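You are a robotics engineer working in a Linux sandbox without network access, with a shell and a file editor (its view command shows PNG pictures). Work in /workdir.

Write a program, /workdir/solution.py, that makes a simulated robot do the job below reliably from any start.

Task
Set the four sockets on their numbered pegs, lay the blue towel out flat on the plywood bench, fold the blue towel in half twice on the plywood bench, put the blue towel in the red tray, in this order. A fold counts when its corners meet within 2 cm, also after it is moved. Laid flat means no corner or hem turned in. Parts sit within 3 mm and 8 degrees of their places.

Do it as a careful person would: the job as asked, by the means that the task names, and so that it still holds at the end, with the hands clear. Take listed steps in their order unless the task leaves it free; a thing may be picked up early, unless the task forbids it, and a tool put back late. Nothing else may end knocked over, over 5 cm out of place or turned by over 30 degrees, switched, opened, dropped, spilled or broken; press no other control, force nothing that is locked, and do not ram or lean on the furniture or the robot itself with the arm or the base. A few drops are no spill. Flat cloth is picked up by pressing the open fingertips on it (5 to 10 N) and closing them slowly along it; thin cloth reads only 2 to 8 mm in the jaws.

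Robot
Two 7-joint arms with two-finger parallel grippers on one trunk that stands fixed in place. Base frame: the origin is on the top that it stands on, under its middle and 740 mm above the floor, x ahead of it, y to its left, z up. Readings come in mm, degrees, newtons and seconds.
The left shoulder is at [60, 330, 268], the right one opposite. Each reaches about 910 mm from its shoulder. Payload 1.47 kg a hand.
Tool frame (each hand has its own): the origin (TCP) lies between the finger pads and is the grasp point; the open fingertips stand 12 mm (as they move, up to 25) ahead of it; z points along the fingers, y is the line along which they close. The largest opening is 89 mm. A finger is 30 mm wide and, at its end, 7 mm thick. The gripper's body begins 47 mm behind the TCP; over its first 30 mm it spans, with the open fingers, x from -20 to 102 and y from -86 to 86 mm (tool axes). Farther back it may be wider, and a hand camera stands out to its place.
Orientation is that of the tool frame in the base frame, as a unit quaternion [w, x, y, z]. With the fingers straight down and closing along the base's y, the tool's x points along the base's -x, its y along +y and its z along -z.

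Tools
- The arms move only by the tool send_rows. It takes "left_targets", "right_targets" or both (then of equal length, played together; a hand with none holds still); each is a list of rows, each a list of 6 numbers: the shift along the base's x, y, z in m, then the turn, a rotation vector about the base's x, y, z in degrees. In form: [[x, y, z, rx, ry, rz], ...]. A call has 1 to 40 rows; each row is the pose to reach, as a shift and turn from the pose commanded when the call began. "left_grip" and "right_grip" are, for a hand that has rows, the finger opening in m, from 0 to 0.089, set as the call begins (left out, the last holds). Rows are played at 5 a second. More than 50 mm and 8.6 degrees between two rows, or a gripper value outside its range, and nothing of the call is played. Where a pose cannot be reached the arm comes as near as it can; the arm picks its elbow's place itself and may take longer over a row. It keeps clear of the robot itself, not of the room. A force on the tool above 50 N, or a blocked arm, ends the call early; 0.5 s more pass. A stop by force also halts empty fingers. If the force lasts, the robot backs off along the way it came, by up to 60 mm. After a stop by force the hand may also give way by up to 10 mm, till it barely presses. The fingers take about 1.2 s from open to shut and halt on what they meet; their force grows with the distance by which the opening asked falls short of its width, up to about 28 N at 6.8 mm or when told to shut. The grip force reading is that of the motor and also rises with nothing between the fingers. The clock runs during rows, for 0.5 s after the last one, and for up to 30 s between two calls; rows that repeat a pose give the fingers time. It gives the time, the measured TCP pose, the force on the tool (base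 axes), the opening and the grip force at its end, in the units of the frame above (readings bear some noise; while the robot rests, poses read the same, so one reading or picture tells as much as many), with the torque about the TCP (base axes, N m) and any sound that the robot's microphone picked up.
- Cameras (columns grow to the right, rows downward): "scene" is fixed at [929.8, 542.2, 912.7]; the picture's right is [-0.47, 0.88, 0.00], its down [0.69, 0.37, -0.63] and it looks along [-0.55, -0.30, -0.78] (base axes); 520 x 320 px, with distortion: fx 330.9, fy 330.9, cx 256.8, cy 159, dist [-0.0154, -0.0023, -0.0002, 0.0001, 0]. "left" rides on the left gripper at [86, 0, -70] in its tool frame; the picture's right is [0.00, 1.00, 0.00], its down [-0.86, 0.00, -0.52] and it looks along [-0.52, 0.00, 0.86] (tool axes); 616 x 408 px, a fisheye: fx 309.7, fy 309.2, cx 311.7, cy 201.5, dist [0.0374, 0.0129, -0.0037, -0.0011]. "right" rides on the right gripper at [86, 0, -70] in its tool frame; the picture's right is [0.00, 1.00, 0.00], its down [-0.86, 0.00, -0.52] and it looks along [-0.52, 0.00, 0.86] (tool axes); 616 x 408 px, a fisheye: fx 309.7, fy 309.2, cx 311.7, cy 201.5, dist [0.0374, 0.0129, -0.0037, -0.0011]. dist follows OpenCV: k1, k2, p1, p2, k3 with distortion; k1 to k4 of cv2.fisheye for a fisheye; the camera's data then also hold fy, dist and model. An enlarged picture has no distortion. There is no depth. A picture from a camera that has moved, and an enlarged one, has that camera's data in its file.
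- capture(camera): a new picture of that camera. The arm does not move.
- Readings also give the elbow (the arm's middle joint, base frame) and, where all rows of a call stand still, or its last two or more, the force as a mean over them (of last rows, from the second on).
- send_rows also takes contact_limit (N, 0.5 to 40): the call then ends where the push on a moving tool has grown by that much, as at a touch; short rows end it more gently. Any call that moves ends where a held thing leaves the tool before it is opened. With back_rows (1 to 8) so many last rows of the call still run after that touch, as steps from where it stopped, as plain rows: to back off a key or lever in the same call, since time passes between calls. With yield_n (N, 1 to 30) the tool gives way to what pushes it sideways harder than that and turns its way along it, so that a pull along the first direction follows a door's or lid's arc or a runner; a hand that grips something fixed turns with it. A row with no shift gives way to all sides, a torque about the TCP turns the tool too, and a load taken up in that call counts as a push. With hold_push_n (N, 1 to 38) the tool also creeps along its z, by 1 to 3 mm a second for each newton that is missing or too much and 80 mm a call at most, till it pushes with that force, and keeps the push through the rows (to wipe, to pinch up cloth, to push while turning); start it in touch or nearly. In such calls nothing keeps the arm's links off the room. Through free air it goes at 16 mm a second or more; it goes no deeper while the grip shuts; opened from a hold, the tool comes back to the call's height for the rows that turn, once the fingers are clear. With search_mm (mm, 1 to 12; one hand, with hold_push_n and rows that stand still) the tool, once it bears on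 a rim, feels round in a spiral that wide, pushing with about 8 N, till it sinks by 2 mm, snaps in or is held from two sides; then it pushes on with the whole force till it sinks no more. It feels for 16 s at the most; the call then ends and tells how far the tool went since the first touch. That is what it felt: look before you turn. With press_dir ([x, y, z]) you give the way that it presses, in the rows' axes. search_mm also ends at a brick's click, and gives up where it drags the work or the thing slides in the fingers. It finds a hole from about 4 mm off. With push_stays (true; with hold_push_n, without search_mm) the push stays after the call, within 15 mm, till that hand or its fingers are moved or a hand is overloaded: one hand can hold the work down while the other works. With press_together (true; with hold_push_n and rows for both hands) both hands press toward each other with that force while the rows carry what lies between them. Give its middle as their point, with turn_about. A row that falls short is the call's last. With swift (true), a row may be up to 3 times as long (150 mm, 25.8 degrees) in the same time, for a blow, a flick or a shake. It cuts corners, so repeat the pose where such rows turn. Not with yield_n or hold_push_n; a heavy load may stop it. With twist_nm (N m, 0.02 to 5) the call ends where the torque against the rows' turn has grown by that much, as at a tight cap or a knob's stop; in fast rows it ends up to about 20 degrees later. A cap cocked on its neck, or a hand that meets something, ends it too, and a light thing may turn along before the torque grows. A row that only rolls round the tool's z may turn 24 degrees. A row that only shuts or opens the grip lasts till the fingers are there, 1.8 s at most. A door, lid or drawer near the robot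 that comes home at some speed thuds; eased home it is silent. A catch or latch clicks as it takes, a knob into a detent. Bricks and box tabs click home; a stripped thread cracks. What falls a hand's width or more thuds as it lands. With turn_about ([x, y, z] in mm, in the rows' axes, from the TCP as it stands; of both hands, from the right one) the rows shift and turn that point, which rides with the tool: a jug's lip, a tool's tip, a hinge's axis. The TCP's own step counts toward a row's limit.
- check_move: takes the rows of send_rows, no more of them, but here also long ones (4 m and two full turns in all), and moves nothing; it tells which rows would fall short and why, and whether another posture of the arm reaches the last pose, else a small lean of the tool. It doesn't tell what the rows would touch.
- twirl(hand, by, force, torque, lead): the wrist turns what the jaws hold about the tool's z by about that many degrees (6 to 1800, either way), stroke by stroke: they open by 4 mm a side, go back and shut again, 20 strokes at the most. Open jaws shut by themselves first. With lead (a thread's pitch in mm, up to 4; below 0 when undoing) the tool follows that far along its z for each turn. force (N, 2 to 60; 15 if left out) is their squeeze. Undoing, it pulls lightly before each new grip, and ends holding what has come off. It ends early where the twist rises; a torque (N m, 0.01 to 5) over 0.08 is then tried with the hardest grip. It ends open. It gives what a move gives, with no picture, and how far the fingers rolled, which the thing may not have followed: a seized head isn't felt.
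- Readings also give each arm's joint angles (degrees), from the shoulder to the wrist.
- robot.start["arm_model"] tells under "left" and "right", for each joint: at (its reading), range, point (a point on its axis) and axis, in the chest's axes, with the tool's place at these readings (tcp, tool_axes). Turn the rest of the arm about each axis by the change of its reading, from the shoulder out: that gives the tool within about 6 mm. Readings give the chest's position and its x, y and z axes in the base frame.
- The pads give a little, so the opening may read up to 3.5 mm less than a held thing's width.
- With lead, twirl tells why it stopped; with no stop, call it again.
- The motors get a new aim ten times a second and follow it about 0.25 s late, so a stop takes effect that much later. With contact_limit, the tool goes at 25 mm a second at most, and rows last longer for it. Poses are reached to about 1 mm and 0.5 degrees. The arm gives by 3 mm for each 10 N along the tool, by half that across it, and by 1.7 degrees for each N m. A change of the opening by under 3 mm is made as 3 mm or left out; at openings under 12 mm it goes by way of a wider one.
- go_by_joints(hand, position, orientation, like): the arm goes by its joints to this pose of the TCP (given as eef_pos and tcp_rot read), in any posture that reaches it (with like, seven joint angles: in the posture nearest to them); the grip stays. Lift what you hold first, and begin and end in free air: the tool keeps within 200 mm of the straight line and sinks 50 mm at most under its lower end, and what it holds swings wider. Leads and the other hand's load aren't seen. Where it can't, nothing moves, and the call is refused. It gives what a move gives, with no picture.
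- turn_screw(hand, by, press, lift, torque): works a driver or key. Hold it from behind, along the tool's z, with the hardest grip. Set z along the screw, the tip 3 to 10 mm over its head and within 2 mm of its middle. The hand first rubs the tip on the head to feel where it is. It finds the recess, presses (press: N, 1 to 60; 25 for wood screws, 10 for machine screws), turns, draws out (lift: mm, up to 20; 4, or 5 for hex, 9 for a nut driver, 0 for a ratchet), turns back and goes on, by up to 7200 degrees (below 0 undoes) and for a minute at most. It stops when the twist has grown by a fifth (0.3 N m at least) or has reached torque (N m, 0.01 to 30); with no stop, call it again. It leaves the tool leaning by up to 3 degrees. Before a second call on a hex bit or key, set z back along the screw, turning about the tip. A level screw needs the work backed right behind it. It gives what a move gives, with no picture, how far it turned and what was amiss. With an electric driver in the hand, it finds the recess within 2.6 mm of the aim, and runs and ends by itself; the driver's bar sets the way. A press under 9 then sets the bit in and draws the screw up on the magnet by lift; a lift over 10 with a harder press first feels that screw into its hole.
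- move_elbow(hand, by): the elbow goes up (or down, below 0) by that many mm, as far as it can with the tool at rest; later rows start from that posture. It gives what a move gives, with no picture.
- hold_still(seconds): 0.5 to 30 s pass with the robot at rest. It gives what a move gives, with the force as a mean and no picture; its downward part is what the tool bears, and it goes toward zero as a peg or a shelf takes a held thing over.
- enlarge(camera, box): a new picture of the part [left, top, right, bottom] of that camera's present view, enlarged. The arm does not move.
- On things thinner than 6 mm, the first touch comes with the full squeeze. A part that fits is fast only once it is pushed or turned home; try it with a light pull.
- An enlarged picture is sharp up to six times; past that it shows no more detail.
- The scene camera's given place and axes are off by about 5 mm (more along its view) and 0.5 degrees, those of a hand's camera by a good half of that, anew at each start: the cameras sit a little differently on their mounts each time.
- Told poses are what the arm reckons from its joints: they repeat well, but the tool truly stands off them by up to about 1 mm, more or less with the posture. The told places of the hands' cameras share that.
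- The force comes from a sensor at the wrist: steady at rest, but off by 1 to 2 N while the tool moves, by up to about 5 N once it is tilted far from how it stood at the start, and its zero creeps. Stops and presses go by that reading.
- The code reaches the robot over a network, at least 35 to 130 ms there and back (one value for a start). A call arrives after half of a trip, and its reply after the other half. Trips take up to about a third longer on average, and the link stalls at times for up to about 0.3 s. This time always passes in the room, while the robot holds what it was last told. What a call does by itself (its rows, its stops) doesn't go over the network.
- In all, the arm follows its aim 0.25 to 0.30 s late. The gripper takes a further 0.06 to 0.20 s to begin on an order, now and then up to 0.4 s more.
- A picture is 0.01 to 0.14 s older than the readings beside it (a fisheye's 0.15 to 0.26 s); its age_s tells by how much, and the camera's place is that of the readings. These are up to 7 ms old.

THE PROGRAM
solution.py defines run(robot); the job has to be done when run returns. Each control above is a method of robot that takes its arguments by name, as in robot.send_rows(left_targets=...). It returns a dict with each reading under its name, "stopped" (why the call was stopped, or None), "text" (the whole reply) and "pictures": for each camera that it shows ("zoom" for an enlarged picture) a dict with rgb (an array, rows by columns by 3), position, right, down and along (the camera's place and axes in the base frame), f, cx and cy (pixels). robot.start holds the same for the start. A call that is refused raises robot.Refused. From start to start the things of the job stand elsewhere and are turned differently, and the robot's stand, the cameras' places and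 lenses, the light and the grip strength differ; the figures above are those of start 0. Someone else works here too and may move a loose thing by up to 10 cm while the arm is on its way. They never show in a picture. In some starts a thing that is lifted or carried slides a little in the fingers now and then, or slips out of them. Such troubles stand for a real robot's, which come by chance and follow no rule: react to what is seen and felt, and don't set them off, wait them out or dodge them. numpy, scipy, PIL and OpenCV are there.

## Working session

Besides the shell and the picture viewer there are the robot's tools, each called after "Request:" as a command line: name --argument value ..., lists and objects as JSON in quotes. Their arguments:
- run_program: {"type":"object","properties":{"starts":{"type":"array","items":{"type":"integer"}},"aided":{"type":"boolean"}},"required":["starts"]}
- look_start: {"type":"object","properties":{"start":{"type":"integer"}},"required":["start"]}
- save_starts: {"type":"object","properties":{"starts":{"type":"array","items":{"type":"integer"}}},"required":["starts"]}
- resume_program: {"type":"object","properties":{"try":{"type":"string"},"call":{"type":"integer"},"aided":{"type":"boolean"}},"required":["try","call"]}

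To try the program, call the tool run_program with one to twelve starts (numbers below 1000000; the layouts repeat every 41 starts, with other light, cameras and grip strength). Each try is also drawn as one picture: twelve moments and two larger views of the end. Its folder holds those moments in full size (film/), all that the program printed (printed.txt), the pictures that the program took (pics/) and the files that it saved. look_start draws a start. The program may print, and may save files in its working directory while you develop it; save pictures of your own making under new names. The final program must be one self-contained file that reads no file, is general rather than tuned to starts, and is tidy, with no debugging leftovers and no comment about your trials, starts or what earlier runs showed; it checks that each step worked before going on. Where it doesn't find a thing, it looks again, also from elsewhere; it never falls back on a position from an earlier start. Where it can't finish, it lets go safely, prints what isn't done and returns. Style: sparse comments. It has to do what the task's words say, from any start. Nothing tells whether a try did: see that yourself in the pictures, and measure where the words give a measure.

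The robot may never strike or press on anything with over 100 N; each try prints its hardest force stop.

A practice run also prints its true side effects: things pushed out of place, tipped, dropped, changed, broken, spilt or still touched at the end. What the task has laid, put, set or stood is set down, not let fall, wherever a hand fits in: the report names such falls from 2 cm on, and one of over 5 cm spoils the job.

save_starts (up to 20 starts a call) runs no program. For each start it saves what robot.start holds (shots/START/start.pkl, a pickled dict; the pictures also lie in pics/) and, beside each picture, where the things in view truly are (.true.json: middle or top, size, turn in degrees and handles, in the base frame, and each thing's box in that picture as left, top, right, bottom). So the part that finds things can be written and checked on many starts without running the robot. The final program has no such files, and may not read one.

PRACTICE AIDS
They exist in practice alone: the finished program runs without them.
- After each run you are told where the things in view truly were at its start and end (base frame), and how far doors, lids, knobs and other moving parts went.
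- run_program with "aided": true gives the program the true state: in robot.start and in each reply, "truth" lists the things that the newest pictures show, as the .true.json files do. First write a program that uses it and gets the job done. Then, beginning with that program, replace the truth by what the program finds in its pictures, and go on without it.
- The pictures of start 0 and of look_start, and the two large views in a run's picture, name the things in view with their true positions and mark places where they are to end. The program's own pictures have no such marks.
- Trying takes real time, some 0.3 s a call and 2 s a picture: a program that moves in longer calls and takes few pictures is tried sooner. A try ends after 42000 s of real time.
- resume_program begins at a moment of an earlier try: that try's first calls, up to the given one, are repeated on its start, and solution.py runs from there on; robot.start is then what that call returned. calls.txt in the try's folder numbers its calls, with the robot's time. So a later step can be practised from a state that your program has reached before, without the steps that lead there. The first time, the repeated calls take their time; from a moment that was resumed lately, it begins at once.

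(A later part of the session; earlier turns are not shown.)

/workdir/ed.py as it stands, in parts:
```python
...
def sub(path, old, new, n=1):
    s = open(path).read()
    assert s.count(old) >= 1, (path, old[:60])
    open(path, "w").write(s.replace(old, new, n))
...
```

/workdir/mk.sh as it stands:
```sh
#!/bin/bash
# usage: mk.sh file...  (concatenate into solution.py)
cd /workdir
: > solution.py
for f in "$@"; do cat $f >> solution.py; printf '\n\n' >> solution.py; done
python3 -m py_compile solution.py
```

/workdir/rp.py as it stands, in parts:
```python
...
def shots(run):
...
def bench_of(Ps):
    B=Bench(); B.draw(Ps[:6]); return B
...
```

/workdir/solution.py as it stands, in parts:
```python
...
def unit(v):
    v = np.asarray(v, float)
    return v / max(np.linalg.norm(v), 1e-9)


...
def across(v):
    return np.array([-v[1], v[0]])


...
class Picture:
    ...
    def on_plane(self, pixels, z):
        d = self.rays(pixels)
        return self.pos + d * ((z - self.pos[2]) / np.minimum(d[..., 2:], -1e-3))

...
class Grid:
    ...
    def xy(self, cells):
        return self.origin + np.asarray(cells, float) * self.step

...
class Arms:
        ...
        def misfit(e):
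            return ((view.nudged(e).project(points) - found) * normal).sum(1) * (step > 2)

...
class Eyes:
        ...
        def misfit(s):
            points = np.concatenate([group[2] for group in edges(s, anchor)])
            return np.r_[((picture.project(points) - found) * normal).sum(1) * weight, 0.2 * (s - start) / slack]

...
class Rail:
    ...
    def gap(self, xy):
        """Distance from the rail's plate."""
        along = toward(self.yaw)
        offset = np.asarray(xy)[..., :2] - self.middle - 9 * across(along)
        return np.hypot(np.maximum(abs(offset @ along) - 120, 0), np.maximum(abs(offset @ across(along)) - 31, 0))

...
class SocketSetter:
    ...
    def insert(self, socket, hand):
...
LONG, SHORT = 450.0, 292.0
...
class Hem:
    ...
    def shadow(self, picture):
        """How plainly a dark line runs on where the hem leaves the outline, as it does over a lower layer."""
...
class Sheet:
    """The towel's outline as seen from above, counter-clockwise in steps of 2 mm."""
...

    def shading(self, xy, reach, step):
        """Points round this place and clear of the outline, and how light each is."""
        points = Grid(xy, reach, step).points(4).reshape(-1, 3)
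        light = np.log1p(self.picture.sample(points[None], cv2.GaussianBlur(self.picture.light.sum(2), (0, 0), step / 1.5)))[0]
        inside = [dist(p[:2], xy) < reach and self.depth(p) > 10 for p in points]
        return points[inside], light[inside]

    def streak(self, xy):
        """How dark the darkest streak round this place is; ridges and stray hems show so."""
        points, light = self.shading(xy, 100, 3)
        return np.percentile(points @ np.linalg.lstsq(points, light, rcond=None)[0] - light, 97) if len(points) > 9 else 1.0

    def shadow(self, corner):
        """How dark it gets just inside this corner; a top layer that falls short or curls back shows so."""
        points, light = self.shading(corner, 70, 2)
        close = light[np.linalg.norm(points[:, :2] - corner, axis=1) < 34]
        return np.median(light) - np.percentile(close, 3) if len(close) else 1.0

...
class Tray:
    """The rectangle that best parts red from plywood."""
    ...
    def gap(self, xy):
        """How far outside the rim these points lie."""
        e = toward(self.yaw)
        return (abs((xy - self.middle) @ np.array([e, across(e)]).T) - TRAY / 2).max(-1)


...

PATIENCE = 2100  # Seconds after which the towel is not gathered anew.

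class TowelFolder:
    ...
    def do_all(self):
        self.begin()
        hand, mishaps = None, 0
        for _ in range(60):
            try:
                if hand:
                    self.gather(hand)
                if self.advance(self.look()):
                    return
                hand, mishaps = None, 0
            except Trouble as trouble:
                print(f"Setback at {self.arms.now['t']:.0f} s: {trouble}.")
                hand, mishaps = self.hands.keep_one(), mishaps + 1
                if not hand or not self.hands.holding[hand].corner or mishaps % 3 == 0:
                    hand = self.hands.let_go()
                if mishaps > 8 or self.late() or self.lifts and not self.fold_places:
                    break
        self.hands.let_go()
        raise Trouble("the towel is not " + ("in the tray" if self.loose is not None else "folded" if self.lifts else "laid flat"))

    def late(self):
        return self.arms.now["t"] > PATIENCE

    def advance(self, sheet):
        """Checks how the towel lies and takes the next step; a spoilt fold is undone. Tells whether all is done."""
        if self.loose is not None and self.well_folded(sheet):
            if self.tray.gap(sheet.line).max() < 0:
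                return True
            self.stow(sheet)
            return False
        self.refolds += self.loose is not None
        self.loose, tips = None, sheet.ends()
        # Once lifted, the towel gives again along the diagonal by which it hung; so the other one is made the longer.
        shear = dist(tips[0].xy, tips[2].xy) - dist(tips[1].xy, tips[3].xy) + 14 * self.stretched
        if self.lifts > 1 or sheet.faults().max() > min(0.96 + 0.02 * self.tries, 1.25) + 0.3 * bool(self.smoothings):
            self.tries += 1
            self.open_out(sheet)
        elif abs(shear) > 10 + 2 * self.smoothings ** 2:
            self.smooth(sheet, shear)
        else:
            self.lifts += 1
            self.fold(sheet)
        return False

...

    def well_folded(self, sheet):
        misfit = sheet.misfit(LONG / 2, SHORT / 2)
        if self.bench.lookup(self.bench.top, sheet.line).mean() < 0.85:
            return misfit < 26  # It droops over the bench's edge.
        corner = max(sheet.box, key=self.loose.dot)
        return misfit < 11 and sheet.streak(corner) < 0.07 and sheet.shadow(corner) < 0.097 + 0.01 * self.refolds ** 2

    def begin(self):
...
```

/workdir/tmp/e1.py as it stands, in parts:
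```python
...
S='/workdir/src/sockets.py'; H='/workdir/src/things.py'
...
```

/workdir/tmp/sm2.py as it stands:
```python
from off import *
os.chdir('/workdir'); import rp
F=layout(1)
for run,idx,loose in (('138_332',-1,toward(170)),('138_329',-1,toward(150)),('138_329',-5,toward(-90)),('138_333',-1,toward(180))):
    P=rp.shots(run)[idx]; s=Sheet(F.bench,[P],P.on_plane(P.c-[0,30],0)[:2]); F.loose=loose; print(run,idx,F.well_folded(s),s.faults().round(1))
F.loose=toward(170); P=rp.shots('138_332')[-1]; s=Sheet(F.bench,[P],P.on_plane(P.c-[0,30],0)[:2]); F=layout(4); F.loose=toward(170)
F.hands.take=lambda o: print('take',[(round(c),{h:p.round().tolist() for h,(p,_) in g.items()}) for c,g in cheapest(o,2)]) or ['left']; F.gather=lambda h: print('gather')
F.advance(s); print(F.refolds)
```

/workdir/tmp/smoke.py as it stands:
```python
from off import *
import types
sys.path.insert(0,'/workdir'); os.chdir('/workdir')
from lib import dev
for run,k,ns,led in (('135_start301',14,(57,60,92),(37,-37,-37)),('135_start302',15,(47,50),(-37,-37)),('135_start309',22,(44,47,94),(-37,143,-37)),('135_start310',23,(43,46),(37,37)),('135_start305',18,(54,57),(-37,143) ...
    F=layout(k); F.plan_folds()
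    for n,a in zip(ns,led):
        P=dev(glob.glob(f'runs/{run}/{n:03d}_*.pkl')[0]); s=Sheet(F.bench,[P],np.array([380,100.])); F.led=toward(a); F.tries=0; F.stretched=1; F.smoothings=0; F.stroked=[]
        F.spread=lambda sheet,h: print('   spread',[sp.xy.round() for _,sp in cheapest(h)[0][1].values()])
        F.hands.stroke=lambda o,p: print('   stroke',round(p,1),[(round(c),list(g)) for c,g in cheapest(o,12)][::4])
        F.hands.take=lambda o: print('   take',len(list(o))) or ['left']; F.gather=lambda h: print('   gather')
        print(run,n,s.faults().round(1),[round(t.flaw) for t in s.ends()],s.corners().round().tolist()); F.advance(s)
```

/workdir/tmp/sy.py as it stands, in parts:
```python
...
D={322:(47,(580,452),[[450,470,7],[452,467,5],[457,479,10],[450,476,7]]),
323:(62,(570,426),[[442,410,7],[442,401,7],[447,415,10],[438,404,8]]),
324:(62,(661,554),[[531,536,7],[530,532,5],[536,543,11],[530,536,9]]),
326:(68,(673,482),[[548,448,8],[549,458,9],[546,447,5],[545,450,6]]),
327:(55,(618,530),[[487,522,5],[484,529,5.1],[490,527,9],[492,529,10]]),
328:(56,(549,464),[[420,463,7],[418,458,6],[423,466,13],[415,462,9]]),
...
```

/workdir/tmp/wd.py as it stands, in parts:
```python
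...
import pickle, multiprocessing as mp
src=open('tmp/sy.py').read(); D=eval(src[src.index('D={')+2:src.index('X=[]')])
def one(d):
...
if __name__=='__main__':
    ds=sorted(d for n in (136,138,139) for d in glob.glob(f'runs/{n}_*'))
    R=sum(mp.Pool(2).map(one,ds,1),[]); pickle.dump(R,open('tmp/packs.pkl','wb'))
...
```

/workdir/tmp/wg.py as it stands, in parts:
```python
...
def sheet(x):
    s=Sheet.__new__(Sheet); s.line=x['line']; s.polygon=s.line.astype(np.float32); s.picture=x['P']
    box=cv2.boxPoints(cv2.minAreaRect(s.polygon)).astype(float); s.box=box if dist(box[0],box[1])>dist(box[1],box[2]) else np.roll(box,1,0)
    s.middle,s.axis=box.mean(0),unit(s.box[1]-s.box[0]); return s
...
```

```bash
cd /workdir; grep -n "^class \|    def " src/towel.py; sed -n '/^class Packet/,/^class ClothHands/p' src/towel.py; sed -n '/    def bite/,$p' src/towel.py
```

```text
40:class Spot:
45:    def __init__(self, xy, closing, inward=0.0, update=None, opening=PINCH, corner=False, stroke=0):
51:    def on_corner(cls, sheet, tip, inset=38, opening=PINCH, stroke=0):
56:    def mid_hem(cls, sheet, ends, opposite):
62:    def anywhere(cls, xy, closing):
63:        def update(seen):
71:class Bite:
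74:    def __init__(self, aim, edge, inward, opening, yaw, lean):
86:    def closed_to(self, opening):
90:class Packet:
93:    def __init__(self, middle, hem, side):
98:    def way(self, slant):
101:    def moved(self, middle, turn):
104:    def cover(self):
108:class Landing:
113:    def __init__(self, end, angle, n, descent, beyond=0):
116:    def stations(self, span):
120:class Overhang(Landing):
125:    def __init__(self, edge, inward, skew, keeper):
136:    def stations(self, span):
142:    def keeping(self, yaw, tilt):
147:    def taking(self, arms):
161:class ClothHands:
164:    def __init__(self, worker):
169:    def map_room(self, tray):
170:        def inside(mask):
186:    def cramped(self, xy, margin):
189:    def hemmed_in(self, xy, margin):
193:    def awkward(self, hand, xy):
199:    def awkward_pair(self, a, b):
204:    def aloft(self, hand, xy, z, yaw, tilt=(0.0, 0.0)):
214:    def toil(self, hand, p, opening=PINCH):
220:    def worst(self, hand, poses):
223:    def pinches(self, hand, spot):
234:    def singles(self, hands, spot, cost=0.0):
237:    def pairings(self, left, right):
244:    def pairs(self, a, b):
247:    def hover(self, p):
250:    def approach(self, grips):
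266:    def reach(self, options):
276:    def glance(self, hand):
279:    def corrected(self, grips):
282:    def take(self, options):
298:    def touch(self, hand, p):
303:    def pluck(self, hand, p):
309:    def pinch(self, poses):
324:    def stroke(self, options, pull):
326:        def outward(by, deeper):
343:    def slide(self, spot, goal, turn):
345:        def way(p):
359:    def line(self):
364:    def abreast(self, stations, turns):
369:    def turns(self):
372:    def hoist(self, z, longest):
389:    def tauten(self, longest):
393:        def tension():
403:    def check_hold(self):
407:    def descent(self, hang, drag, last, dipping):
415:    def lay_places(self, shape, full_drag, sides, onward, last=7, beyond=0):
423:            def place(s, t):
440:    def lay(self, places):
460:    def release(self, hands, aside=(0, 0)):
467:    def unpinch(self, n):
471:        def moved(*steps):
483:    def bite(self, hand, bite, layers):
496:    def slip_out(self, hand):
505:    def turn_over(self, place):
521:    def carryings(self, hand, packet, bite, tray):
526:        def stance(packet, back, z, yaw, lean):
545:    def way_round(self, hand, goal):
552:    def dangle(self, hand, z=HIGH, turn=0):
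557:    def find_tail(self, hand, tip):
572:    def close_on(self, hand, tail, opening):
592:    def catch(self, hand, opening):
622:    def level(self, upper):
633:    def keep_one(self):
641:    def let_go(self):
class Packet:
    """The twice folded towel: its middle, and the ways along its hem and its side from where the four corners meet."""

    def __init__(self, middle, hem, side):
        self.middle, self.axes = middle, np.array([hem, side])
        self.corner = middle - [SHORT / 4, LONG / 4] @ self.axes
        self.sense = np.sign(across(hem) @ side)

    def way(self, slant):
        return toward(slant) @ self.axes

    def moved(self, middle, turn):
        return Packet(middle, *(turned(v, turn) for v in self.axes))

    def cover(self):
        return self.middle + Grid((0, 0), (SHORT / 4, LONG / 4), SHORT / 8).points()[..., :2] @ self.axes


class Landing:
    """Where the middle of a held line ends, its heading and its way of travel.

    The descent tells how far back and how high it goes till then; beyond is the room that the hands need after it."""

    def __init__(self, end, angle, n, descent, beyond=0):
        self.end, self.angle, self.n, self.descent, self.beyond = end, angle, n, descent, beyond

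    def stations(self, span):
        return [(self.end - back * self.n, self.angle, span, z) for back, z in self.descent]


class Overhang(Landing):
    """The doubled towel, drawn in over the bench's edge so that no corner hooks under, till one pair of corners juts out.

    There a hand can take both layers by their faces. The other, the keeper, still holds that end of the fold."""

    def __init__(self, edge, inward, skew, keeper):
        n, hang = toward(heading(inward) - skew), LONG / 2 - 12
        self.edge, self.inward, self.skew, self.sense = edge, inward, skew, np.sign(skew)
        self.keeper, self.out = keeper, -self.sense * across(n)
        self.near = edge - (41 + abs(skew) / 6) * inward
        self.far = self.near - SHORT * self.out
        start, angle = hang + 115, 90 + wrap(heading(self.out) + (-90 if keeper == "left" else 90))
        super().__init__((self.near + self.far) / 2 + (hang - 3) * n, angle, n,
                         [(start, hang + 22), (start, hang - 65), (160, 95), (65, 70), (0, 8)])
        self.holds = [self.end + s * (SHORT / 2 - INSET) * self.out for s in (1, -1)]

    def stations(self, span):
        """It sets out less askew, so that all corners hang beyond the edge."""
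        stations, turn = super().stations(span), 1.2 * (self.skew - 20 * self.sense)
        shift = span / 2 * (self.out - toward(heading(self.out) + turn))
        return [(middle + shift, angle + turn, span, z) for middle, angle, _, z in stations[:2]] + stations[2:]

    def keeping(self, yaw, tilt):
        """The keeper's way when this half is turned over."""
        a, b = self.holds[0], self.holds[1]
        return [on_tips(a + share * (b - a), z, yaw - self.sense * angle, -tilt * toward(angle)[1] * self.n) for angle, share, z in TURN]

    def taking(self, arms):
        """For each way of the other hand: cost, bite and way over."""
        for lean, slant, camera in itertools.product((58, 45), (10, -10, 30), (0, 180)):
            yaw = arms.easy_yaw(other(self.keeper), self.near, heading(self.n) + camera)
            attitudes = [(yaw + self.sense * (angle - 90) * (1 - slant / 90),
                          lean * turned(self.n, self.sense * slant * toward(angle)[1])) for angle, *_ in ((0,), *TURN)]
            bite = Bite(self.near + 19 * self.n - 15 * self.out, self.edge, self.inward, 88, *attitudes[0])
            if bite.short < 4:
                way = [(self.holds[1] - self.holds[0]) @ self.n, (self.far + self.near - 2 * bite.tip) @ self.out + 8]
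                over = [on_tips(bite.tip + share * np.dot(way, [self.n, self.out]), max(z, 19), *attitude)
                        for (_, share, z), attitude in zip(TURN, attitudes[1:])]
                yield (58 - lean) / 8 + abs(slant - 10) / 15 + max(0, bite.short + 10) / 2, bite, over


class ClothHands:
    def bite(self, hand, bite, layers):
        """The lower finger stays in place while the jaws shut."""
        arms = self.arms
        arms.move(hand, *bite.way[:2], grip=bite.opening)
        if not arms.attempt({hand: bite.way[2:]}, contact_limit=6):
            for opening in np.arange(0, bite.opening, 22)[::-1]:
                arms.send({hand: [bite.closed_to(opening)]}, {hand: opening})
        if not LAYER * (layers - 0.6) < arms.width(hand) < 20:
            arms.grip(hand, 40)
            arms.attempt({hand: [shifted(arms.aim[hand], -60 * unit(bite.attitude[1])), bite.way[0]]})
            raise Trouble("the corners were missed")
        self.holding[hand] = Spot(bite.tip, 0)

    def slip_out(self, hand):
        """Lets go of a bite and draws the fingers off it."""
        arms, p = self.arms, self.arms.aim[hand]
        del self.holding[hand]
        p = on_lower_tip(tips_of(p), max(20, tips_of(p)[2]), 12, p[3], p[4:])
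        arms.send({hand: [p]}, {hand: 12})
        arms.move(hand, raised(shifted(p, -50 * unit(p[4:])), 12), speed=60)
        arms.withdraw(hand, HOVER)

    def turn_over(self, place):
        """Takes the jutting corners from below and above, and with both hands turns their half over onto the other."""
        arms, keeper, hand = self.arms, place.keeper, other(place.keeper)
        options = cheapest((cost + self.worst(hand, bite.way + over), bite, over) for cost, bite, over in place.taking(arms))
        for (_, bite, over), tilt in itertools.product(options, (35, 15, 0)):
            keeping = place.keeping(arms.aim[keeper][3], tilt)
            if arms.possible({hand: bite.way + over, keeper: [arms.aim[keeper]] * len(bite.way) + keeping}):
                break
        else:
            raise Trouble("the corners are out of reach")
        self.bite(hand, bite, 2)
        arms.follow({hand: over, keeper: keeping}, speed=100)
        self.check_hold()
        self.release([keeper])  # First, since the side between the hands is taut and springs toward the one that holds.
        self.slip_out(hand)

    def carryings(self, hand, packet, bite, tray):
        """Cost, goal, way up and way down for each way to hang the packet by its corners and draw it down into the tray."""
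        arms, (yaw, lean), hold = self.arms, bite.attitude, packet.axes @ (bite.tip - packet.corner)
        slant, hang = heading(packet.axes @ lean), dist(hold, (SHORT / 2, LONG / 2))

        def stance(packet, back, z, yaw, lean):
            """The higher the hand, the more nearly plumb is the packet's diagonal."""
            share, askew = np.clip((z - 30) / (hang - 30), 0, 1), DIAGONAL - slant
            xy = packet.corner + hold @ packet.axes + back * packet.way(DIAGONAL)
            return self.aloft(hand, xy, z, yaw + share * packet.sense * askew,
                              (1 - share) * lean * packet.way(slant) + share * askew * packet.way(DIAGONAL - 90))

        up = [stance(packet, share * hang, z, yaw, np.linalg.norm(lean)) for share, z in ((0.05, 85), (0.3, 185), (0.8, hang + 60))]
        # Drawn in over the rim, the lowest corner cannot turn under.
        descent = (hang + 80, hang + 60), (hang + 80, hang), (hang + 55, hang - 65), (hang - 50, hang - 95), (70, 80), (0, 28)
        for side, sense, lean in itertools.product((toward(tray.yaw), -toward(tray.yaw)), (1, -1), (50, 38)):
            axes = sense * across(side), side
            goal = Packet(tray.middle + 16 * toward(slant) @ axes, *axes)
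            last = arms.easy_yaw(hand, tray.middle, heading(packet.axes @ toward(yaw) @ axes))
            down = [stance(goal, back, z, last, lean) for back, z in descent]
            cost = self.worst(hand, [down[0], down[-1]]) / 2 + min(30, self.worst(hand, down)) / 5 + abs(last - yaw) / 60
            # It hangs hollow toward its underside, and lands true only with that side up.
            yield cost + dist(down[-1][4:], 50 * goal.way(slant)) / 3 + 100 * (goal.sense == packet.sense), goal, up, down

    def way_round(self, hand, goal):
        """The hand's lean turns with it."""
        p = self.arms.aim[hand]
        a, b, turn = tips_of(p), tips_of(goal), goal[3] - p[3]
        return [on_tips(a + s * (b - a), b[2], p[3] + s * turn, turned((1 - s) * p[4:] + s * turned(goal[4:], -turn), s * turn))
                for s in np.linspace(0, 1, 7)[1:]]

    def dangle(self, hand, z=HIGH, turn=0):
        """Lets the towel hang from level fingers, high over the open bench."""
        way = turn - 80 * self.worker.side(hand)
        return on_tips(self.spot, z, way, 95 * toward(way))

    def find_tail(self, hand, tip):
        """Goes round the hanging towel's lower end, camera down. Gives nothing if that is out of view."""
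        arms, views = self.arms, []
        yaws = self.worker.side(hand) * np.array([97, 67, 37]) - np.clip(tip[1], -40, 40) / 5
        for yaw in yaws[::1 if abs(arms.aim[hand][3]) > 55 else -1]:
            arms.attempt({hand: [beside(tip - 28 * UP, yaw, 60, 160)]}, grips={hand: OPEN})
            sights = low_points(self.eyes.look(hand), tip[:2])
            if sights:
                views.append(sights)
                tail = Tail(views, tip)
                tip = np.clip(tail.tip, at(self.spot - 130, LOW), at(self.spot + 130, LOW + 170))
            elif not views:
                break
        return tail if len(views) > 1 and dist(tail.tip, tip) < 1 else None

    def close_on(self, hand, tail, opening):
        """Comes up from below, the pads as nearly along the corner's plane as may be. Tells whether it holds."""
        arms, options = self.arms, []
        for yaw in self.worker.side(hand) * np.arange(20, 101, 5):
            way = [beside(tail.hold - 45 * UP, yaw, 85, 130), beside(tail.hold - 45 * UP, yaw, 108, 60), beside(tail.hold, yaw, 108, 5)]
            askew = abs(wrap(yaw - tail.plane, 180))
            if askew < 33 and dist(beside(tail.hold, yaw, 0, 377)[:2], arms.shoulder[hand][:2]) > 250:
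                options.append((askew ** 2 + (abs(yaw) - 55) ** 2 / 5, way))
        for _, way in cheapest(options):
            if arms.possible({hand: way}):
                arms.move(hand, *way[:2], grip=opening)
                arms.move(hand, way[2], speed=90)
                arms.grip(hand, 0)
                if arms.width(hand) > HELD:
                    self.holding[hand] = Spot(tail.hold, 0, corner=True)
                    return True
                arms.move(hand, way[0], grip=OPEN)
                break
        return False

    def catch(self, hand, opening):
        """Hangs the towel up and takes its lowest corner flat between the other hand's pads, which leaves no crease."""
        arms, free = self.arms, other(hand)
        heights = iter((HIGH, 760, 660, HIGH) if self.holding[hand].corner else (670, 590, 760, 510, HIGH))
        z, turns, tip = next(heights), [0], at(self.spot, LOW + 50)
        if arms.astray(free) or dist(arms.aim[free][:2], self.spot) < 150 or arms.aim[free][2] < 280:
            self.worker.park(free)
        if arms.aim[hand][2] < 200:
            arms.move(hand, arms.here(hand, z=200))
        for _ in range(9):
            if len(turns) > 1 or dist(arms.aim[hand], self.dangle(hand, z, turns[0])) > 1:
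                arms.move(hand, *(self.dangle(hand, z, turn) for turn in turns), speed=200)
                arms.wait(1)
            self.check_hold()
            tail, turn = self.find_tail(free, tip), turns[-1]
            if not tail:
                z, turns, tip = next(heights, None), [turn], at(self.spot, LOW + 50)
                arms.attempt({free: [beside(tip, 60 * self.worker.side(free), 60, 220)]})
                if z is None:
                    break
            elif tail.doubt < 3.5 and self.close_on(free, tail, opening):
                return
            else:
                askew = 55 * self.worker.side(free) - tail.plane
                more = min((t - turn for t in range(-45, 46, 5) if abs(t - turn) > 18), key=lambda t: abs(wrap(askew - t, 180)))
                turns = np.linspace(turn, turn + more, 5)
                tip = at(self.spot, 0) + Rotation.from_euler("z", more, degrees=True).apply(tail.tip - at(self.spot, 0))
        self.let_go()
        raise Trouble("no corner was caught")

    def level(self, upper):
        """Brings both holds side by side, fingers down, by turning the line between them. Tells how long that was."""
        arms, lower, side = self.arms, other(upper), self.worker.side(upper)
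        length = dist(arms.aim[upper][:3], arms.aim[lower][:3])
        radius = max(85, 0.4 * length)
        half = radius * toward(90 * side)
        arms.follow({upper: [pose(self.spot + 0.8 * half, 340 + radius, 0, 45 * toward(-50 * side)), pose(self.spot + half, 340, 90 * side)],
                     lower: [beside(at(self.spot - 0.7 * half, 340), -75 * side, 55, 0), pose(self.spot - half, 340, -90 * side)]}, speed=200)
        self.check_hold()
        return length

    def keep_one(self):
        """After a mishap: lets go with all but one hand that is worth going on with, and names it."""
        arms = self.arms
        aloft = [hand for hand, spot in self.holding.items() if arms.width(hand) > 1 and (arms.pos(hand)[2] > 90 or spot.caught)]
        for hand in [hand for hand in self.holding if hand not in aloft[:1]]:
            self.release([hand])
        return aloft[0] if aloft else None

    def let_go(self):
        """Puts down whatever is still held, in the open."""
        arms, hand = self.arms, self.keep_one()
        if hand and arms.pos(hand)[2] > 90:
            self.worker.park(other(hand))
            way = unit(self.centre - arms.shoulder[other(hand)][:2])
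            down = [self.aloft(hand, self.centre + t * way, z, arms.azimuth(hand, self.centre)) for t, z in ((-60, 520), (70, 35))]
            if arms.attempt({hand: down}, speed=200):
                arms.unwind(hand, down[0], PLAIN)
                arms.attempt({hand: down}, speed=200)
        if hand:
            self.release([hand])
        for hand in HANDS:
            arms.withdraw(hand, HOVER)
```

```bash
cd /workdir; cat > tmp/e140.py <<'E'
import sys; sys.path.insert(0,'/workdir')
from ed import *
sub(C,'''    def shading(self, xy, reach, step):
''','''    def breadth(self, corner):
        """The mean width of the half next to this corner of the box."""
        along, inside = abs((self.line - corner) @ np.array([self.axis, across(self.axis)]).T).T
        rim = inside[(along > 20) & (along < along.max() / 2)]
        return rim[rim > rim.mean()].mean() - rim[rim < rim.mean()].mean()

    def shading(self, xy, reach, step):
''')
sub(F,'PATIENCE = 2100','PATIENCE = 4500')
sub(F,'for _ in range(60):','for _ in range(120):')
sub(F,'''    def late(self):
        return self.arms.now["t"] > PATIENCE
''','''    def late(self, needed=0):
        return self.arms.now["t"] + needed > PATIENCE
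''')
sub(F,'''            if self.tray.gap(sheet.line).max() < 0:
''','''            if self.in_tray(sheet):
''')
sub(F,'''    def well_folded(self, sheet):
''','''    def in_tray(self, sheet):
        return self.tray.gap(sheet.line).max() < 0

    def well_folded(self, sheet):
''')
sub(F,'''        corner = max(sheet.box, key=self.loose.dot)
        return misfit < 11 and sheet.streak(corner) < 0.07 and sheet.shadow(corner) < 0.097 + 0.01 * self.refolds ** 2
''','''        return misfit < 11 and (self.late(900) or self.blemish(sheet) < 1 + self.refolds ** 2 / 16)

    def blemish(self, sheet):
        """The worst sign of stray layers: up to 1 passes. Halves that lie out of true make the packet wider."""
        corner = max(sheet.box, key=self.loose.dot)
        return max((sheet.breadth(corner) - SHORT / 2) / (3.3 if self.in_tray(sheet) else 4.6),
                   sheet.shadow(corner) / 0.097, sheet.streak(corner) / 0.07, max(map(sheet.streak, sheet.box)) / 0.16)
''')
E
cat ed.py; python3 tmp/e140.py && ./mk.sh src/{base,arms,edges,eyes,things,bench,sockets,cloth,towel,folder,main}.py; sed -i -e :a -e '/^\n*$/{$d;N;ba' -e '}' solution.py; diff sol_139.py solution.py; head -12 lib.py; head -30 tmp/off.py
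```

```text
T, F, C = "src/towel.py", "src/folder.py", "src/cloth.py"
def sub(path, old, new, n=1):
    s = open(path).read()
    assert s.count(old) >= 1, (path, old[:60])
    open(path, "w").write(s.replace(old, new, n))
def cut(path, start, end, new=""):
    s = open(path).read(); i = s.index(start); j = s.index(end, i + 1) if end else len(s)
    open(path, "w").write(s[:i] + new + s[j:])
1482a1483,1488
>     def breadth(self, corner):
>         """The mean width of the half next to this corner of the box."""
>         along, inside = abs((self.line - corner) @ np.array([self.axis, across(self.axis)]).T).T
>         rim = inside[(along > 20) & (along < along.max() / 2)]
>         return rim[rim > rim.mean()].mean() - rim[rim < rim.mean()].mean()
> 
2257c2263
< PATIENCE = 2100  # Seconds after which the towel is not gathered anew.
---
> PATIENCE = 4500  # Seconds after which the towel is not gathered anew.
2271c2277
<         for _ in range(60):
---
>         for _ in range(120):
2288,2289c2294,2295
<     def late(self):
<         return self.arms.now["t"] > PATIENCE
---
>     def late(self, needed=0):
>         return self.arms.now["t"] + needed > PATIENCE
2294c2300
<             if self.tray.gap(sheet.line).max() < 0:
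---
>             if self.in_tray(sheet):
2345a2352,2354
>     def in_tray(self, sheet):
>         return self.tray.gap(sheet.line).max() < 0
> 
2349a2359,2362
>         return misfit < 11 and (self.late(900) or self.blemish(sheet) < 1 + self.refolds ** 2 / 16)
> 
>     def blemish(self, sheet):
>         """The worst sign of stray layers: up to 1 passes. Halves that lie out of true make the packet wider."""
2351c2364,2365
<         return misfit < 11 and sheet.streak(corner) < 0.07 and sheet.shadow(corner) < 0.097 + 0.01 * self.refolds ** 2
---
>         return max((sheet.breadth(corner) - SHORT / 2) / (3.3 if self.in_tray(sheet) else 4.6),
>                    sheet.shadow(corner) / 0.097, sheet.streak(corner) / 0.07, max(map(sheet.streak, sheet.box)) / 0.16)
import sys,pickle,json,glob,os,time
for _f in os.environ.get('MODS','base arms edges eyes things bench sockets cloth towel folder').split():
    if os.path.exists(f'/workdir/src/{_f}.py'): exec(compile(open(f'/workdir/src/{_f}.py').read(),f'/workdir/src/{_f}.py','exec'))
from tools import *
np.set_printoptions(suppress=True,precision=2,linewidth=220)
def load(f):
    d=pickle.load(open(f,'rb')); return Picture(d)
def survey(folder,n=6):
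    Ps=[load(f) for f in sorted(glob.glob(folder+'/*.pkl'))[:n]]
    E=Eyes(None)
    for h in HANDS: E.learn(h,[P for P in Ps if P.data['hand']==h])
    T={}
import sys,glob,pickle,time,json,os; sys.path.insert(0,'/workdir'); os.chdir('/workdir/tmp')
from solution import *
def things(k):
    out={}
    for f in sorted(glob.glob(f'/workdir/shots/{k}/pics/*.true.json')):
        for t in json.load(open(f))['things']:
            if 'top' in t or t['name'] not in out: out[t['name']]=t
    return out
def layout(k):
    T=things(k); b=T['plywood bench']; c=np.array(b['top'][:2]); e=toward(b['yaw'])
    A=Arms.__new__(Arms); A.shoulder={'left':np.array([60,330,268.]),'right':np.array([60,-330,268.])}; A.now={'t':0}
    W=Worker.__new__(Worker); W.arms=A; W.eyes=None; W.bench=B=Bench()
    L,S=np.array(b['size'])/2+5
    B.corners=np.array([c+i*L*e+j*S*across(e) for i,j in ((-1,-1),(1,-1),(1,1),(-1,1))])
    xy=B.grid.points()[...,:2]-c; B.top=(abs(xy@e)<L)&(abs(xy@across(e))<S); B.wall=xy@across(e)>S-15
    B.cloth=np.zeros_like(B.top)
    B.rail=Rail(c-402*e-140*across(e),b['yaw']+90); B.sockets={k: Socket(k, at(B.rail.peg(k), 12)) for k in range(4)}
    F=TowelFolder(W); F.tray=Tray.__new__(Tray); t=T['red tray']; F.tray.middle=np.array(t['top'][:2]); F.tray.yaw=t['yaw']+90; F.hands.map_room(F.tray)
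    F.stand={45:'A',90:'B',-90:'D'}[round(b['yaw'])]; F.find_edge=lambda e,i:e
    return F
if __name__=='__main__':
  ims=[]
  for k in range(41):
    F=layout(k); t=time.time(); F.plan_folds(); P=F.fold_places; B=F.bench; H=F.hands
    print(k,F.stand,B.corners.mean(0).round(),F.tray.middle.round(),round(F.tray.yaw),len(P),round(time.time()-t,1),[(round(c,1),p.keeper[0],p.skew,p.near.round().tolist()) for c,p in P[:1]],sorted({(p.keeper[0],p.skew) for c,p in P}))
    im=np.zeros(B.grid.shape+(3,),np.uint8); im[B.top]=(120,160,200); im[H.clear<0]=(0,0,160); im[B.wall]=(160,80,0)
    for c,p in P[:1]:
        q=np.array([p.near,p.far,p.far+225*p.n,p.near+225*p.n]); cv2.polylines(im,[(B.grid.cells(q)).astype(np.int32)],True,(255,255,255),1)
    im=np.ascontiguousarray(im[::-1][60:300,60:235]); cv2.putText(im,str(k),(0,15),0,0.5,(255,255,255)); ims.append(im)
  while len(ims)%9: ims.append(0*ims[0])
```

```bash
cd /workdir; cat > tmp/wv.py <<'E'
import sys; sys.path.insert(0,'/workdir')
import rp, glob, types, numpy as np, multiprocessing as mp
import solution as S
src=open('tmp/sy.py').read(); D=eval(src[src.index('D={')+2:src.index('X=[]')])
def one(d):
    run=d[5:].replace('start',''); Ps=rp.shots(run); out=[]
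    W=types.SimpleNamespace(arms=types.SimpleNamespace(now={'t':600}),eyes=None,bench=rp.bench_of(Ps)); B=W.bench
    F=S.TowelFolder.__new__(S.TowelFolder); F.arms,F.bench,F.refolds=W.arms,B,0
    F.tray=S.Tray(Ps[:6],B.grid.xy(np.argwhere(B.tray).mean(0)[::-1]))
    T=D.get(int(run[4:]))
    for i,P in list(enumerate(Ps))[20:]:
        if abs(P.tcp[2]-380)<7 and P.axes[2][2]<-0.6:
            t=S.Tray([P],F.tray.middle)
            if t.sure: F.tray=t
        if not (263.5<P.tcp[2]<274 and P.axes[2][2]<-0.6): continue
        try: s=S.Sheet(B,[P],P.on_plane(P.c-[0,30],0)[:2])
        except S.Trouble: continue
        if s.misfit(225,146)>26: continue
        tray=F.in_tray(s); last=i==len(Ps)-1
        if tray: F.loose=S.unit((np.array(T[2])[:,:2].mean(0) if T else min(s.box,key=lambda c:c[0]))-s.middle)
        else:
            Q=Ps[i-1]; aim=Q.on_plane(Q.c-[0,30],0)[:2]; a=S.across(s.axis)
            F.loose=S.unit(-a*np.sign((aim-s.middle)@a)+s.axis*np.sign((aim-s.middle)@s.axis))
        c=max(s.box,key=F.loose.dot); gap=S.spatial.distance.pdist(np.array(T[2])).max() if T and last else float('nan')
        out.append((bool(tray),F.blemish(s),'%s t%4.0f %s gap %4.1f width %.1f shadow %.3f streak %.3f/%.3f misfit %4.1f ok %s'%(run,P.t,'last' if last else '    ',gap,s.breadth(c),s.shadow(c),s.streak(c),max(map(s.streak,s.box)),s.misfit(225,146),F.well_folded(s))))
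    return out
if __name__=='__main__':
    ds=sorted(d for n in (136,138,139) for d in glob.glob(f'runs/{n}_*'))
    for t,b,l in sorted(sum(mp.Pool(2).map(one,ds,1),[])): print('tray ' if t else 'bench','%.2f'%b,l)
E
time python3 tmp/wv.py
```

```text
bench 0.30 138_327 t 460      gap  nan width 144.4 shadow 0.026 streak 0.021/0.032 misfit  3.6 ok True
bench 0.32 138_335 t 732      gap  nan width 147.5 shadow 0.009 streak 0.022/0.039 misfit  4.4 ok True
bench 0.38 138_331 t 622      gap  nan width 146.5 shadow 0.029 streak 0.026/0.035 misfit  4.4 ok True
bench 0.39 138_322 t 791      gap  nan width 145.9 shadow 0.024 streak 0.028/0.039 misfit  3.4 ok True
bench 0.40 136_317 t 548      gap  nan width 146.0 shadow 0.037 streak 0.028/0.031 misfit  4.5 ok True
bench 0.41 139_342 t 739      gap  nan width 147.0 shadow 0.033 streak 0.028/0.040 misfit  4.8 ok True
bench 0.41 138_328 t 493      gap  nan width 147.6 shadow 0.015 streak 0.028/0.031 misfit  4.0 ok True
bench 0.41 139_343 t 412      gap  nan width 147.0 shadow 0.015 streak 0.029/0.030 misfit  4.2 ok True
bench 0.41 138_326 t 570      gap  nan width 147.9 shadow 0.024 streak 0.028/0.045 misfit  3.6 ok True
bench 0.43 136_319 t 954      gap  nan width 146.9 shadow 0.037 streak 0.030/0.064 misfit  4.1 ok True
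bench 0.48 138_324 t 557      gap  nan width 148.2 shadow 0.027 streak 0.023/0.033 misfit  3.7 ok True
bench 0.48 136_321 t 461      gap  nan width 146.3 shadow 0.045 streak 0.028/0.077 misfit  4.1 ok True
bench 0.48 136_320 t 481      gap  nan width 147.9 shadow 0.047 streak 0.033/0.040 misfit  3.7 ok True
bench 0.49 139_347 t1879      gap  nan width 148.2 shadow 0.021 streak 0.025/0.038 misfit  5.1 ok True
bench 0.49 136_313 t 601      gap  nan width 148.3 shadow 0.011 streak 0.031/0.038 misfit  5.7 ok True
bench 0.49 139_344 t 606      gap  nan width 148.3 shadow 0.019 streak 0.033/0.047 misfit  3.6 ok True
bench 0.50 139_341 t 469      gap  nan width 143.1 shadow 0.032 streak 0.035/0.035 misfit  6.4 ok True
bench 0.51 136_316 t1233      gap  nan width 148.1 shadow 0.020 streak 0.036/0.045 misfit  5.2 ok True
bench 0.52 139_339 t 493      gap  nan width 146.7 shadow 0.051 streak 0.027/0.030 misfit  4.0 ok True
bench 0.55 139_346 t 592      gap  nan width 147.6 shadow 0.051 streak 0.039/0.067 misfit  6.5 ok True
bench 0.55 136_318 t 458      gap  nan width 148.5 shadow 0.033 streak 0.024/0.073 misfit  4.7 ok True
bench 0.56 139_338 t 572      gap  nan width 147.7 shadow 0.054 streak 0.035/0.080 misfit  4.5 ok True
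bench 0.57 139_345 t 916      gap  nan width 148.2 shadow 0.048 streak 0.040/0.050 misfit  5.7 ok True
bench 0.59 136_312 t1156      gap  nan width 148.7 shadow 0.052 streak 0.027/0.035 misfit  5.7 ok True
bench 0.63 138_323 t 598      gap  nan width 148.9 shadow 0.019 streak 0.029/0.054 misfit  4.7 ok True
bench 0.64 139_347 t2381      gap  nan width 148.9 shadow 0.020 streak 0.026/0.039 misfit  3.7 ok True
bench 0.68 138_333 t 560      gap  nan width 147.7 shadow 0.066 streak 0.027/0.028 misfit  4.1 ok True
bench 0.69 138_332 t1591      gap  nan width 149.2 shadow 0.049 streak 0.032/0.048 misfit  5.1 ok True
bench 0.70 139_340 t 653      gap  nan width 146.8 shadow 0.051 streak 0.049/0.049 misfit  6.1 ok True
bench 0.74 139_342 t1845      gap  nan width 147.3 shadow 0.072 streak 0.038/0.038 misfit  6.2 ok True
bench 0.94 139_336 t 456      gap  nan width 150.3 shadow 0.050 streak 0.034/0.047 misfit  7.5 ok True
bench 1.02 136_334 t 625      gap  nan width 146.4 shadow 0.099 streak 0.036/0.036 misfit  5.6 ok False
bench 1.16 139_337 t 604      gap  nan width 150.1 shadow 0.112 streak 0.076/0.137 misfit  6.9 ok False
bench 1.16 136_311 t 484      gap  nan width 148.4 shadow 0.112 streak 0.050/0.101 misfit  6.6 ok False
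bench 1.22 139_337 t1802      gap  nan width 146.9 shadow 0.119 streak 0.045/0.073 misfit  5.0 ok False
bench 1.23 139_347 t1201      gap  nan width 147.5 shadow 0.119 streak 0.073/0.073 misfit  6.2 ok False
bench 1.36 139_347 t 610      gap  nan width 149.3 shadow 0.132 streak 0.089/0.102 misfit  5.0 ok False
bench 1.56 139_342 t1255      gap  nan width 149.9 shadow 0.058 streak 0.109/0.127 misfit  4.5 ok False
bench 1.77 139_337 t1266      gap  nan width 151.3 shadow 0.112 streak 0.124/0.124 misfit 11.7 ok False
bench 2.32 136_314 t1346      gap  nan width 147.8 shadow 0.225 streak 0.104/0.104 misfit  5.6 ok False
bench 2.46 136_315 t1543      gap  nan width 145.5 shadow 0.239 streak 0.076/0.076 misfit  5.6 ok False
bench 2.91 138_329 t 994      gap  nan width 147.8 shadow 0.283 streak 0.065/0.065 misfit  4.5 ok False
tray  0.35 138_327 t 536 last gap  9.9 width 145.4 shadow 0.025 streak 0.024/0.034 misfit  6.4 ok True
tray  0.37 138_335 t 813 last gap 11.5 width 146.1 shadow 0.032 streak 0.026/0.029 misfit  4.6 ok True
tray  0.38 139_343 t 489 last gap 11.7 width 145.9 shadow 0.024 streak 0.027/0.040 misfit  4.9 ok True
tray  0.38 136_317 t 605 last gap  nan width 145.8 shadow 0.033 streak 0.027/0.035 misfit  7.3 ok True
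tray  0.40 139_339 t 576 last gap  8.6 width 146.8 shadow 0.032 streak 0.028/0.034 misfit  3.1 ok True
tray  0.44 136_334 t 683 last gap  nan width 147.2 shadow 0.005 streak 0.031/0.035 misfit  8.5 ok True
tray  0.45 139_340 t 734 last gap 16.6 width 146.3 shadow 0.037 streak 0.032/0.035 misfit  4.4 ok True
tray  0.46 138_331 t 703 last gap 11.0 width 145.2 shadow 0.023 streak 0.032/0.050 misfit  3.4 ok True
tray  0.46 136_321 t 539 last gap  nan width 145.2 shadow 0.045 streak 0.027/0.034 misfit  3.5 ok True
tray  0.48 136_316 t1320 last gap  nan width 147.0 shadow 0.036 streak 0.033/0.058 misfit  8.9 ok True
tray  0.49 138_323 t 679 last gap 15.2 width 147.6 shadow 0.028 streak 0.028/0.035 misfit  2.9 ok True
tray  0.50 138_324 t 634 last gap 13.9 width 146.3 shadow 0.028 streak 0.035/0.052 misfit  4.6 ok True
tray  0.51 138_322 t 874 last gap 13.9 width 146.1 shadow 0.050 streak 0.027/0.040 misfit  4.1 ok True
tray  0.54 138_326 t 641 last gap 12.1 width 146.9 shadow 0.030 streak 0.038/0.038 misfit  4.0 ok True
tray  0.59 138_328 t 577 last gap 11.7 width 147.1 shadow 0.014 streak 0.041/0.046 misfit  3.2 ok True
tray  0.62 136_312 t1225 last gap  nan width 148.0 shadow 0.047 streak 0.038/0.038 misfit  4.5 ok True
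tray  0.64 136_319 t1030 last gap  nan width 146.8 shadow 0.058 streak 0.045/0.045 misfit  5.1 ok True
tray  0.65 139_341 t 534 last gap 10.7 width 148.1 shadow 0.033 streak 0.027/0.046 misfit  6.7 ok True
tray  0.65 138_333 t 636 last gap 11.7 width 146.4 shadow 0.022 streak 0.046/0.046 misfit  3.5 ok True
tray  0.72 136_318 t 537 last gap  nan width 146.4 shadow 0.070 streak 0.032/0.035 misfit  4.0 ok True
tray  0.72 139_338 t 653 last gap 15.1 width 146.2 shadow 0.053 streak 0.051/0.052 misfit  3.8 ok True
tray  0.74 139_337 t1868 last gap 18.0 width 148.4 shadow 0.072 streak 0.031/0.055 misfit  5.1 ok True
tray  0.82 136_311 t 567 last gap  nan width 148.7 shadow 0.047 streak 0.031/0.057 misfit  6.0 ok True
tray  0.84 136_320 t 562 last gap  nan width 148.8 shadow 0.069 streak 0.033/0.033 misfit  3.2 ok True
tray  0.85 136_313 t 672 last gap  nan width 146.2 shadow 0.032 streak 0.060/0.060 misfit  3.3 ok True
tray  0.97 139_347 t2453 last gap 15.2 width 147.0 shadow 0.094 streak 0.041/0.047 misfit  3.6 ok True
tray  1.05 139_342 t1922 last gap 24.9 width 149.5 shadow 0.078 streak 0.056/0.058 misfit  5.3 ok False
tray  1.10 139_346 t 673 last gap 14.6 width 149.6 shadow 0.014 streak 0.030/0.043 misfit  5.3 ok False
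tray  1.26 138_332 t1673 last gap 30.6 width 149.1 shadow 0.122 streak 0.045/0.045 misfit  4.2 ok False
tray  1.26 139_336 t 541 last gap 21.2 width 150.2 shadow 0.043 streak 0.027/0.046 misfit  5.6 ok False
tray  1.31 138_329 t1072 last gap 24.1 width 150.3 shadow 0.029 streak 0.034/0.039 misfit  3.7 ok False
tray  1.47 139_344 t 686 last gap 16.8 width 149.1 shadow 0.050 streak 0.054/0.235 misfit  3.7 ok False
tray  1.57 139_342 t 807      gap  nan width 149.8 shadow 0.129 streak 0.110/0.110 misfit  4.7 ok False
tray  1.60 139_345 t 996 last gap 20.6 width 151.3 shadow 0.082 streak 0.039/0.072 misfit  8.3 ok False
tray  1.99 139_347 t1951      gap  nan width 149.7 shadow 0.193 streak 0.092/0.092 misfit  4.3 ok False
real	0m59.820s
user	1m48.793s
sys	0m3.053s
```

```bash
cd /workdir; cat > tmp/e141.py <<'E'
import sys; sys.path.insert(0,'/workdir')
from ed import *
sub(F,'(3.3 if self.in_tray(sheet) else 4.6)','(2.9 if self.in_tray(sheet) else 4.2)')
sub(F,'self.refolds ** 2 / 16','(self.refolds / 5) ** 2')
sub(F,'''            if self.in_tray(sheet):
                return True
''','''            if self.in_tray(sheet):
                if self.blemish(sheet) > 1:
                    print("The towel is in the tray, but its corners may not meet within 2 cm.")
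                return True
''')
E
python3 tmp/e141.py && ./mk.sh src/{base,arms,edges,eyes,things,bench,sockets,cloth,towel,folder,main}.py; sed -i -e :a -e '/^\n*$/{$d;N;ba' -e '}' solution.py; diff sol_139.py solution.py
python3 - <<'E'
s=open('/workdir/tmp/wv.py').read()
s=s.replace("s.misfit(225,146),F.well_folded(s))))","s.misfit(225,146),steps(F,s))))")
s=s.replace("def one(d):","""import io,contextlib
def steps(F,s):
    loose,res=F.loose,[]
    for t,r in ((600,0),(1900,2),(3700,0)):
        did=[]; F.loose,F.refolds,F.arms.now['t']=loose,r,t; F.tries=F.smoothings=F.stretched=0; F.lifts=1
        for n in ('stow','open_out','smooth','fold'): setattr(F,n,lambda *a,n=n: did.append(n))
        with contextlib.redirect_stdout(io.StringIO()) as o: done=F.advance(s)
        res.append(('warn' if o.getvalue() else 'done') if done else did[0])
    return '/'.join(res)
def one(d):""")
open('/workdir/tmp/wv2.py','w').write(s)
E
python3 tmp/wv2.py | awk '{print $1,$2,$3,$NF, ($0 ~ /last/ ? "last" : "")}' | column -c 200
echo; grep -n "open(\|pickle\|truth\|imwrite\|import " solution.py; echo; grep -n "#" solution.py; grep -n "print(" solution.py; wc -l solution.py
```

```text
1482a1483,1488
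>     def breadth(self, corner):
>         """The mean width of the half next to this corner of the box."""
>         along, inside = abs((self.line - corner) @ np.array([self.axis, across(self.axis)]).T).T
>         rim = inside[(along > 20) & (along < along.max() / 2)]
>         return rim[rim > rim.mean()].mean() - rim[rim < rim.mean()].mean()
> 
2257c2263
< PATIENCE = 2100  # Seconds after which the towel is not gathered anew.
---
> PATIENCE = 4500  # Seconds after which the towel is not gathered anew.
2271c2277
<         for _ in range(60):
---
>         for _ in range(120):
2288,2289c2294,2295
<     def late(self):
<         return self.arms.now["t"] > PATIENCE
---
>     def late(self, needed=0):
>         return self.arms.now["t"] + needed > PATIENCE
2294c2300,2302
<             if self.tray.gap(sheet.line).max() < 0:
---
>             if self.in_tray(sheet):
>                 if self.blemish(sheet) > 1:
>                     print("The towel is in the tray, but its corners may not meet within 2 cm.")
2345a2354,2356
>     def in_tray(self, sheet):
>         return self.tray.gap(sheet.line).max() < 0
> 
2349a2361,2364
>         return misfit < 11 and (self.late(900) or self.blemish(sheet) < 1 + (self.refolds / 5) ** 2)
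> 
>     def blemish(self, sheet):
>         """The worst sign of stray layers: up to 1 passes. Halves that lie out of true make the packet wider."""
2351c2366,2367
<         return misfit < 11 and sheet.streak(corner) < 0.07 and sheet.shadow(corner) < 0.097 + 0.01 * self.refolds ** 2
---
>         return max((sheet.breadth(corner) - SHORT / 2) / (2.9 if self.in_tray(sheet) else 4.2),
>                    sheet.shadow(corner) / 0.097, sheet.streak(corner) / 0.07, max(map(sheet.streak, sheet.box)) / 0.16)

1:import contextlib
2:import copy
3:import functools
4:import itertools
5:import math
7:import cv2
8:import numpy as np
9:from scipy import ndimage, optimize, spatial
10:from scipy.spatial.transform import Rotation
2462:                return self.lay_open(hem.inside, 440)
2487:        self.lay_open(sheet.middle - hands.line()[0], max(hands.line()[2] + 9, LONG - 52))
2489:    def lay_open(self, inside, longest):

15:PLAIN = [0, -10, 0, 120, 0, 60, 0]  # Joint angles of an arm that points ahead.
488:# Outline of an open finger as the hand's camera sees it: from, to, inward (tool axes).
579:# Sums of red, green and blue that are nil on plywood and high on the red, yellow, green and blue marks.
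758:        # At a low angle the far rim is mistaken for the hexagon.
944:# Where a hand stands (x, y, z, yaw) to see the bench; the right hand's is the mirror image.
1609:# Turning a half over: angle, share of the way, height. Kept low, so that the fold only rolls on and no slack is left.
1687:        # The finger comes in close to the bench and rises outward, along the arc of the drooping cloth.
1926:            # Under the full press the jaws may leave out their last step with its squeeze.
2124:        self.release([keeper])  # First, since the side between the hands is taut and springs toward the one that holds.
2140:        # Drawn in over the rim, the lowest corner cannot turn under.
2148:            # It hangs hollow toward its underside, and lands true only with that side up.
2263:PATIENCE = 4500  # Seconds after which the towel is not gathered anew.
2308:        # Once lifted, the towel gives again along the diagonal by which it hung; so the other one is made the longer.
2325:        # By the nearer hem the towel is drawn in over the bench's edge, which irons it.
2360:            return misfit < 26  # It droops over the bench's edge.
2438:                opening = 44  # The towel hangs doubled; narrow jaws take one corner of a pair.
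2285:                print(f"Setback at {self.arms.now['t']:.0f} s: {trouble}.")
2302:                    print("The towel is in the tray, but its corners may not meet within 2 cm.")
2670:        print(f"Not done: {'; '.join(name for name, _ in steps)} ({trouble}).")
2673 solution.py
bash: column: command not found
```

```bash
cd /workdir/tmp && timeout 100 python3 sm2.py && timeout 150 python3 smoke.py | tail -8; mkdir -p /tmp/alone && cp /workdir/solution.py /tmp/alone/ && cd /tmp/alone && python3 -c "import solution; print('imports alone', callable(solution.run))"; cd /workdir; cp solution.py sol_141.py; rm -rf src_bak141; cp -r src src_bak141; grep -H . runs/139_*/printed.txt
```

```text
138_332 -1 False [17.  16.9 16.5 16.5]
138_329 -1 False [16.7 16.7 16.5 16.5]
138_329 -5 False [17.2 17.2 16.5 16.5]
138_333 -1 True [16.9 16.8 16.7 16.7]
take [(36, {'left': [567.0, 462.0, 24.0, 44.0, 0.0, 0.0]}), (37, {'left': [567.0, 462.0, 24.0, -1.0, 0.0, -0.0]})]
gather
1
135_start310 43 [0.6 0.5 0.6 1. ] [4, 3, 6, 8] [[103.0, 265.0], [386.0, -82.0], [608.0, 90.0], [330.0, 428.0]]
   stroke 8 [(0, ['left']), (10, ['left']), (38, ['left'])]
135_start310 46 [0.5 0.6 0.7 0.7] [4, 6, 3, 3] [[121.0, 260.0], [384.0, -96.0], [599.0, 92.0], [337.0, 441.0]]
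   stroke 2.9 [(100, ['left']), (102, ['left']), (103, ['left'])]
135_start305 54 [5.  0.8 0.7 5.4] [3, 3, 2, 24] [[419.0, 276.0], [107.0, -43.0], [336.0, -219.0], [593.0, 139.0]]
   spread [array([419., 238.]), array([145., -40.])]
135_start305 57 [1.2 2.8 2.7 0.8] [5, 5, 3, 8] [[384.0, 338.0], [119.0, -14.0], [310.0, -178.0], [602.0, 157.0]]
   stroke 8 [(0, ['left']), (4, ['right']), (12, ['left'])]
imports alone True
runs/139_start337/printed.txt:Setback at 948 s: the towel slipped.
runs/139_start340/printed.txt:Setback at 232 s: the towel slipped.
runs/139_start342/printed.txt:Setback at 1139 s: a move was cut short: left hand out of reach, approached as far as the arm can.
runs/139_start347/printed.txt:Setback at 800 s: a move was cut short: stopped in row 13 (left hand): the held thing left the tool; the commanded pose is now the measured one.
runs/139_start347/printed.txt:Setback at 913 s: the towel slipped.
```

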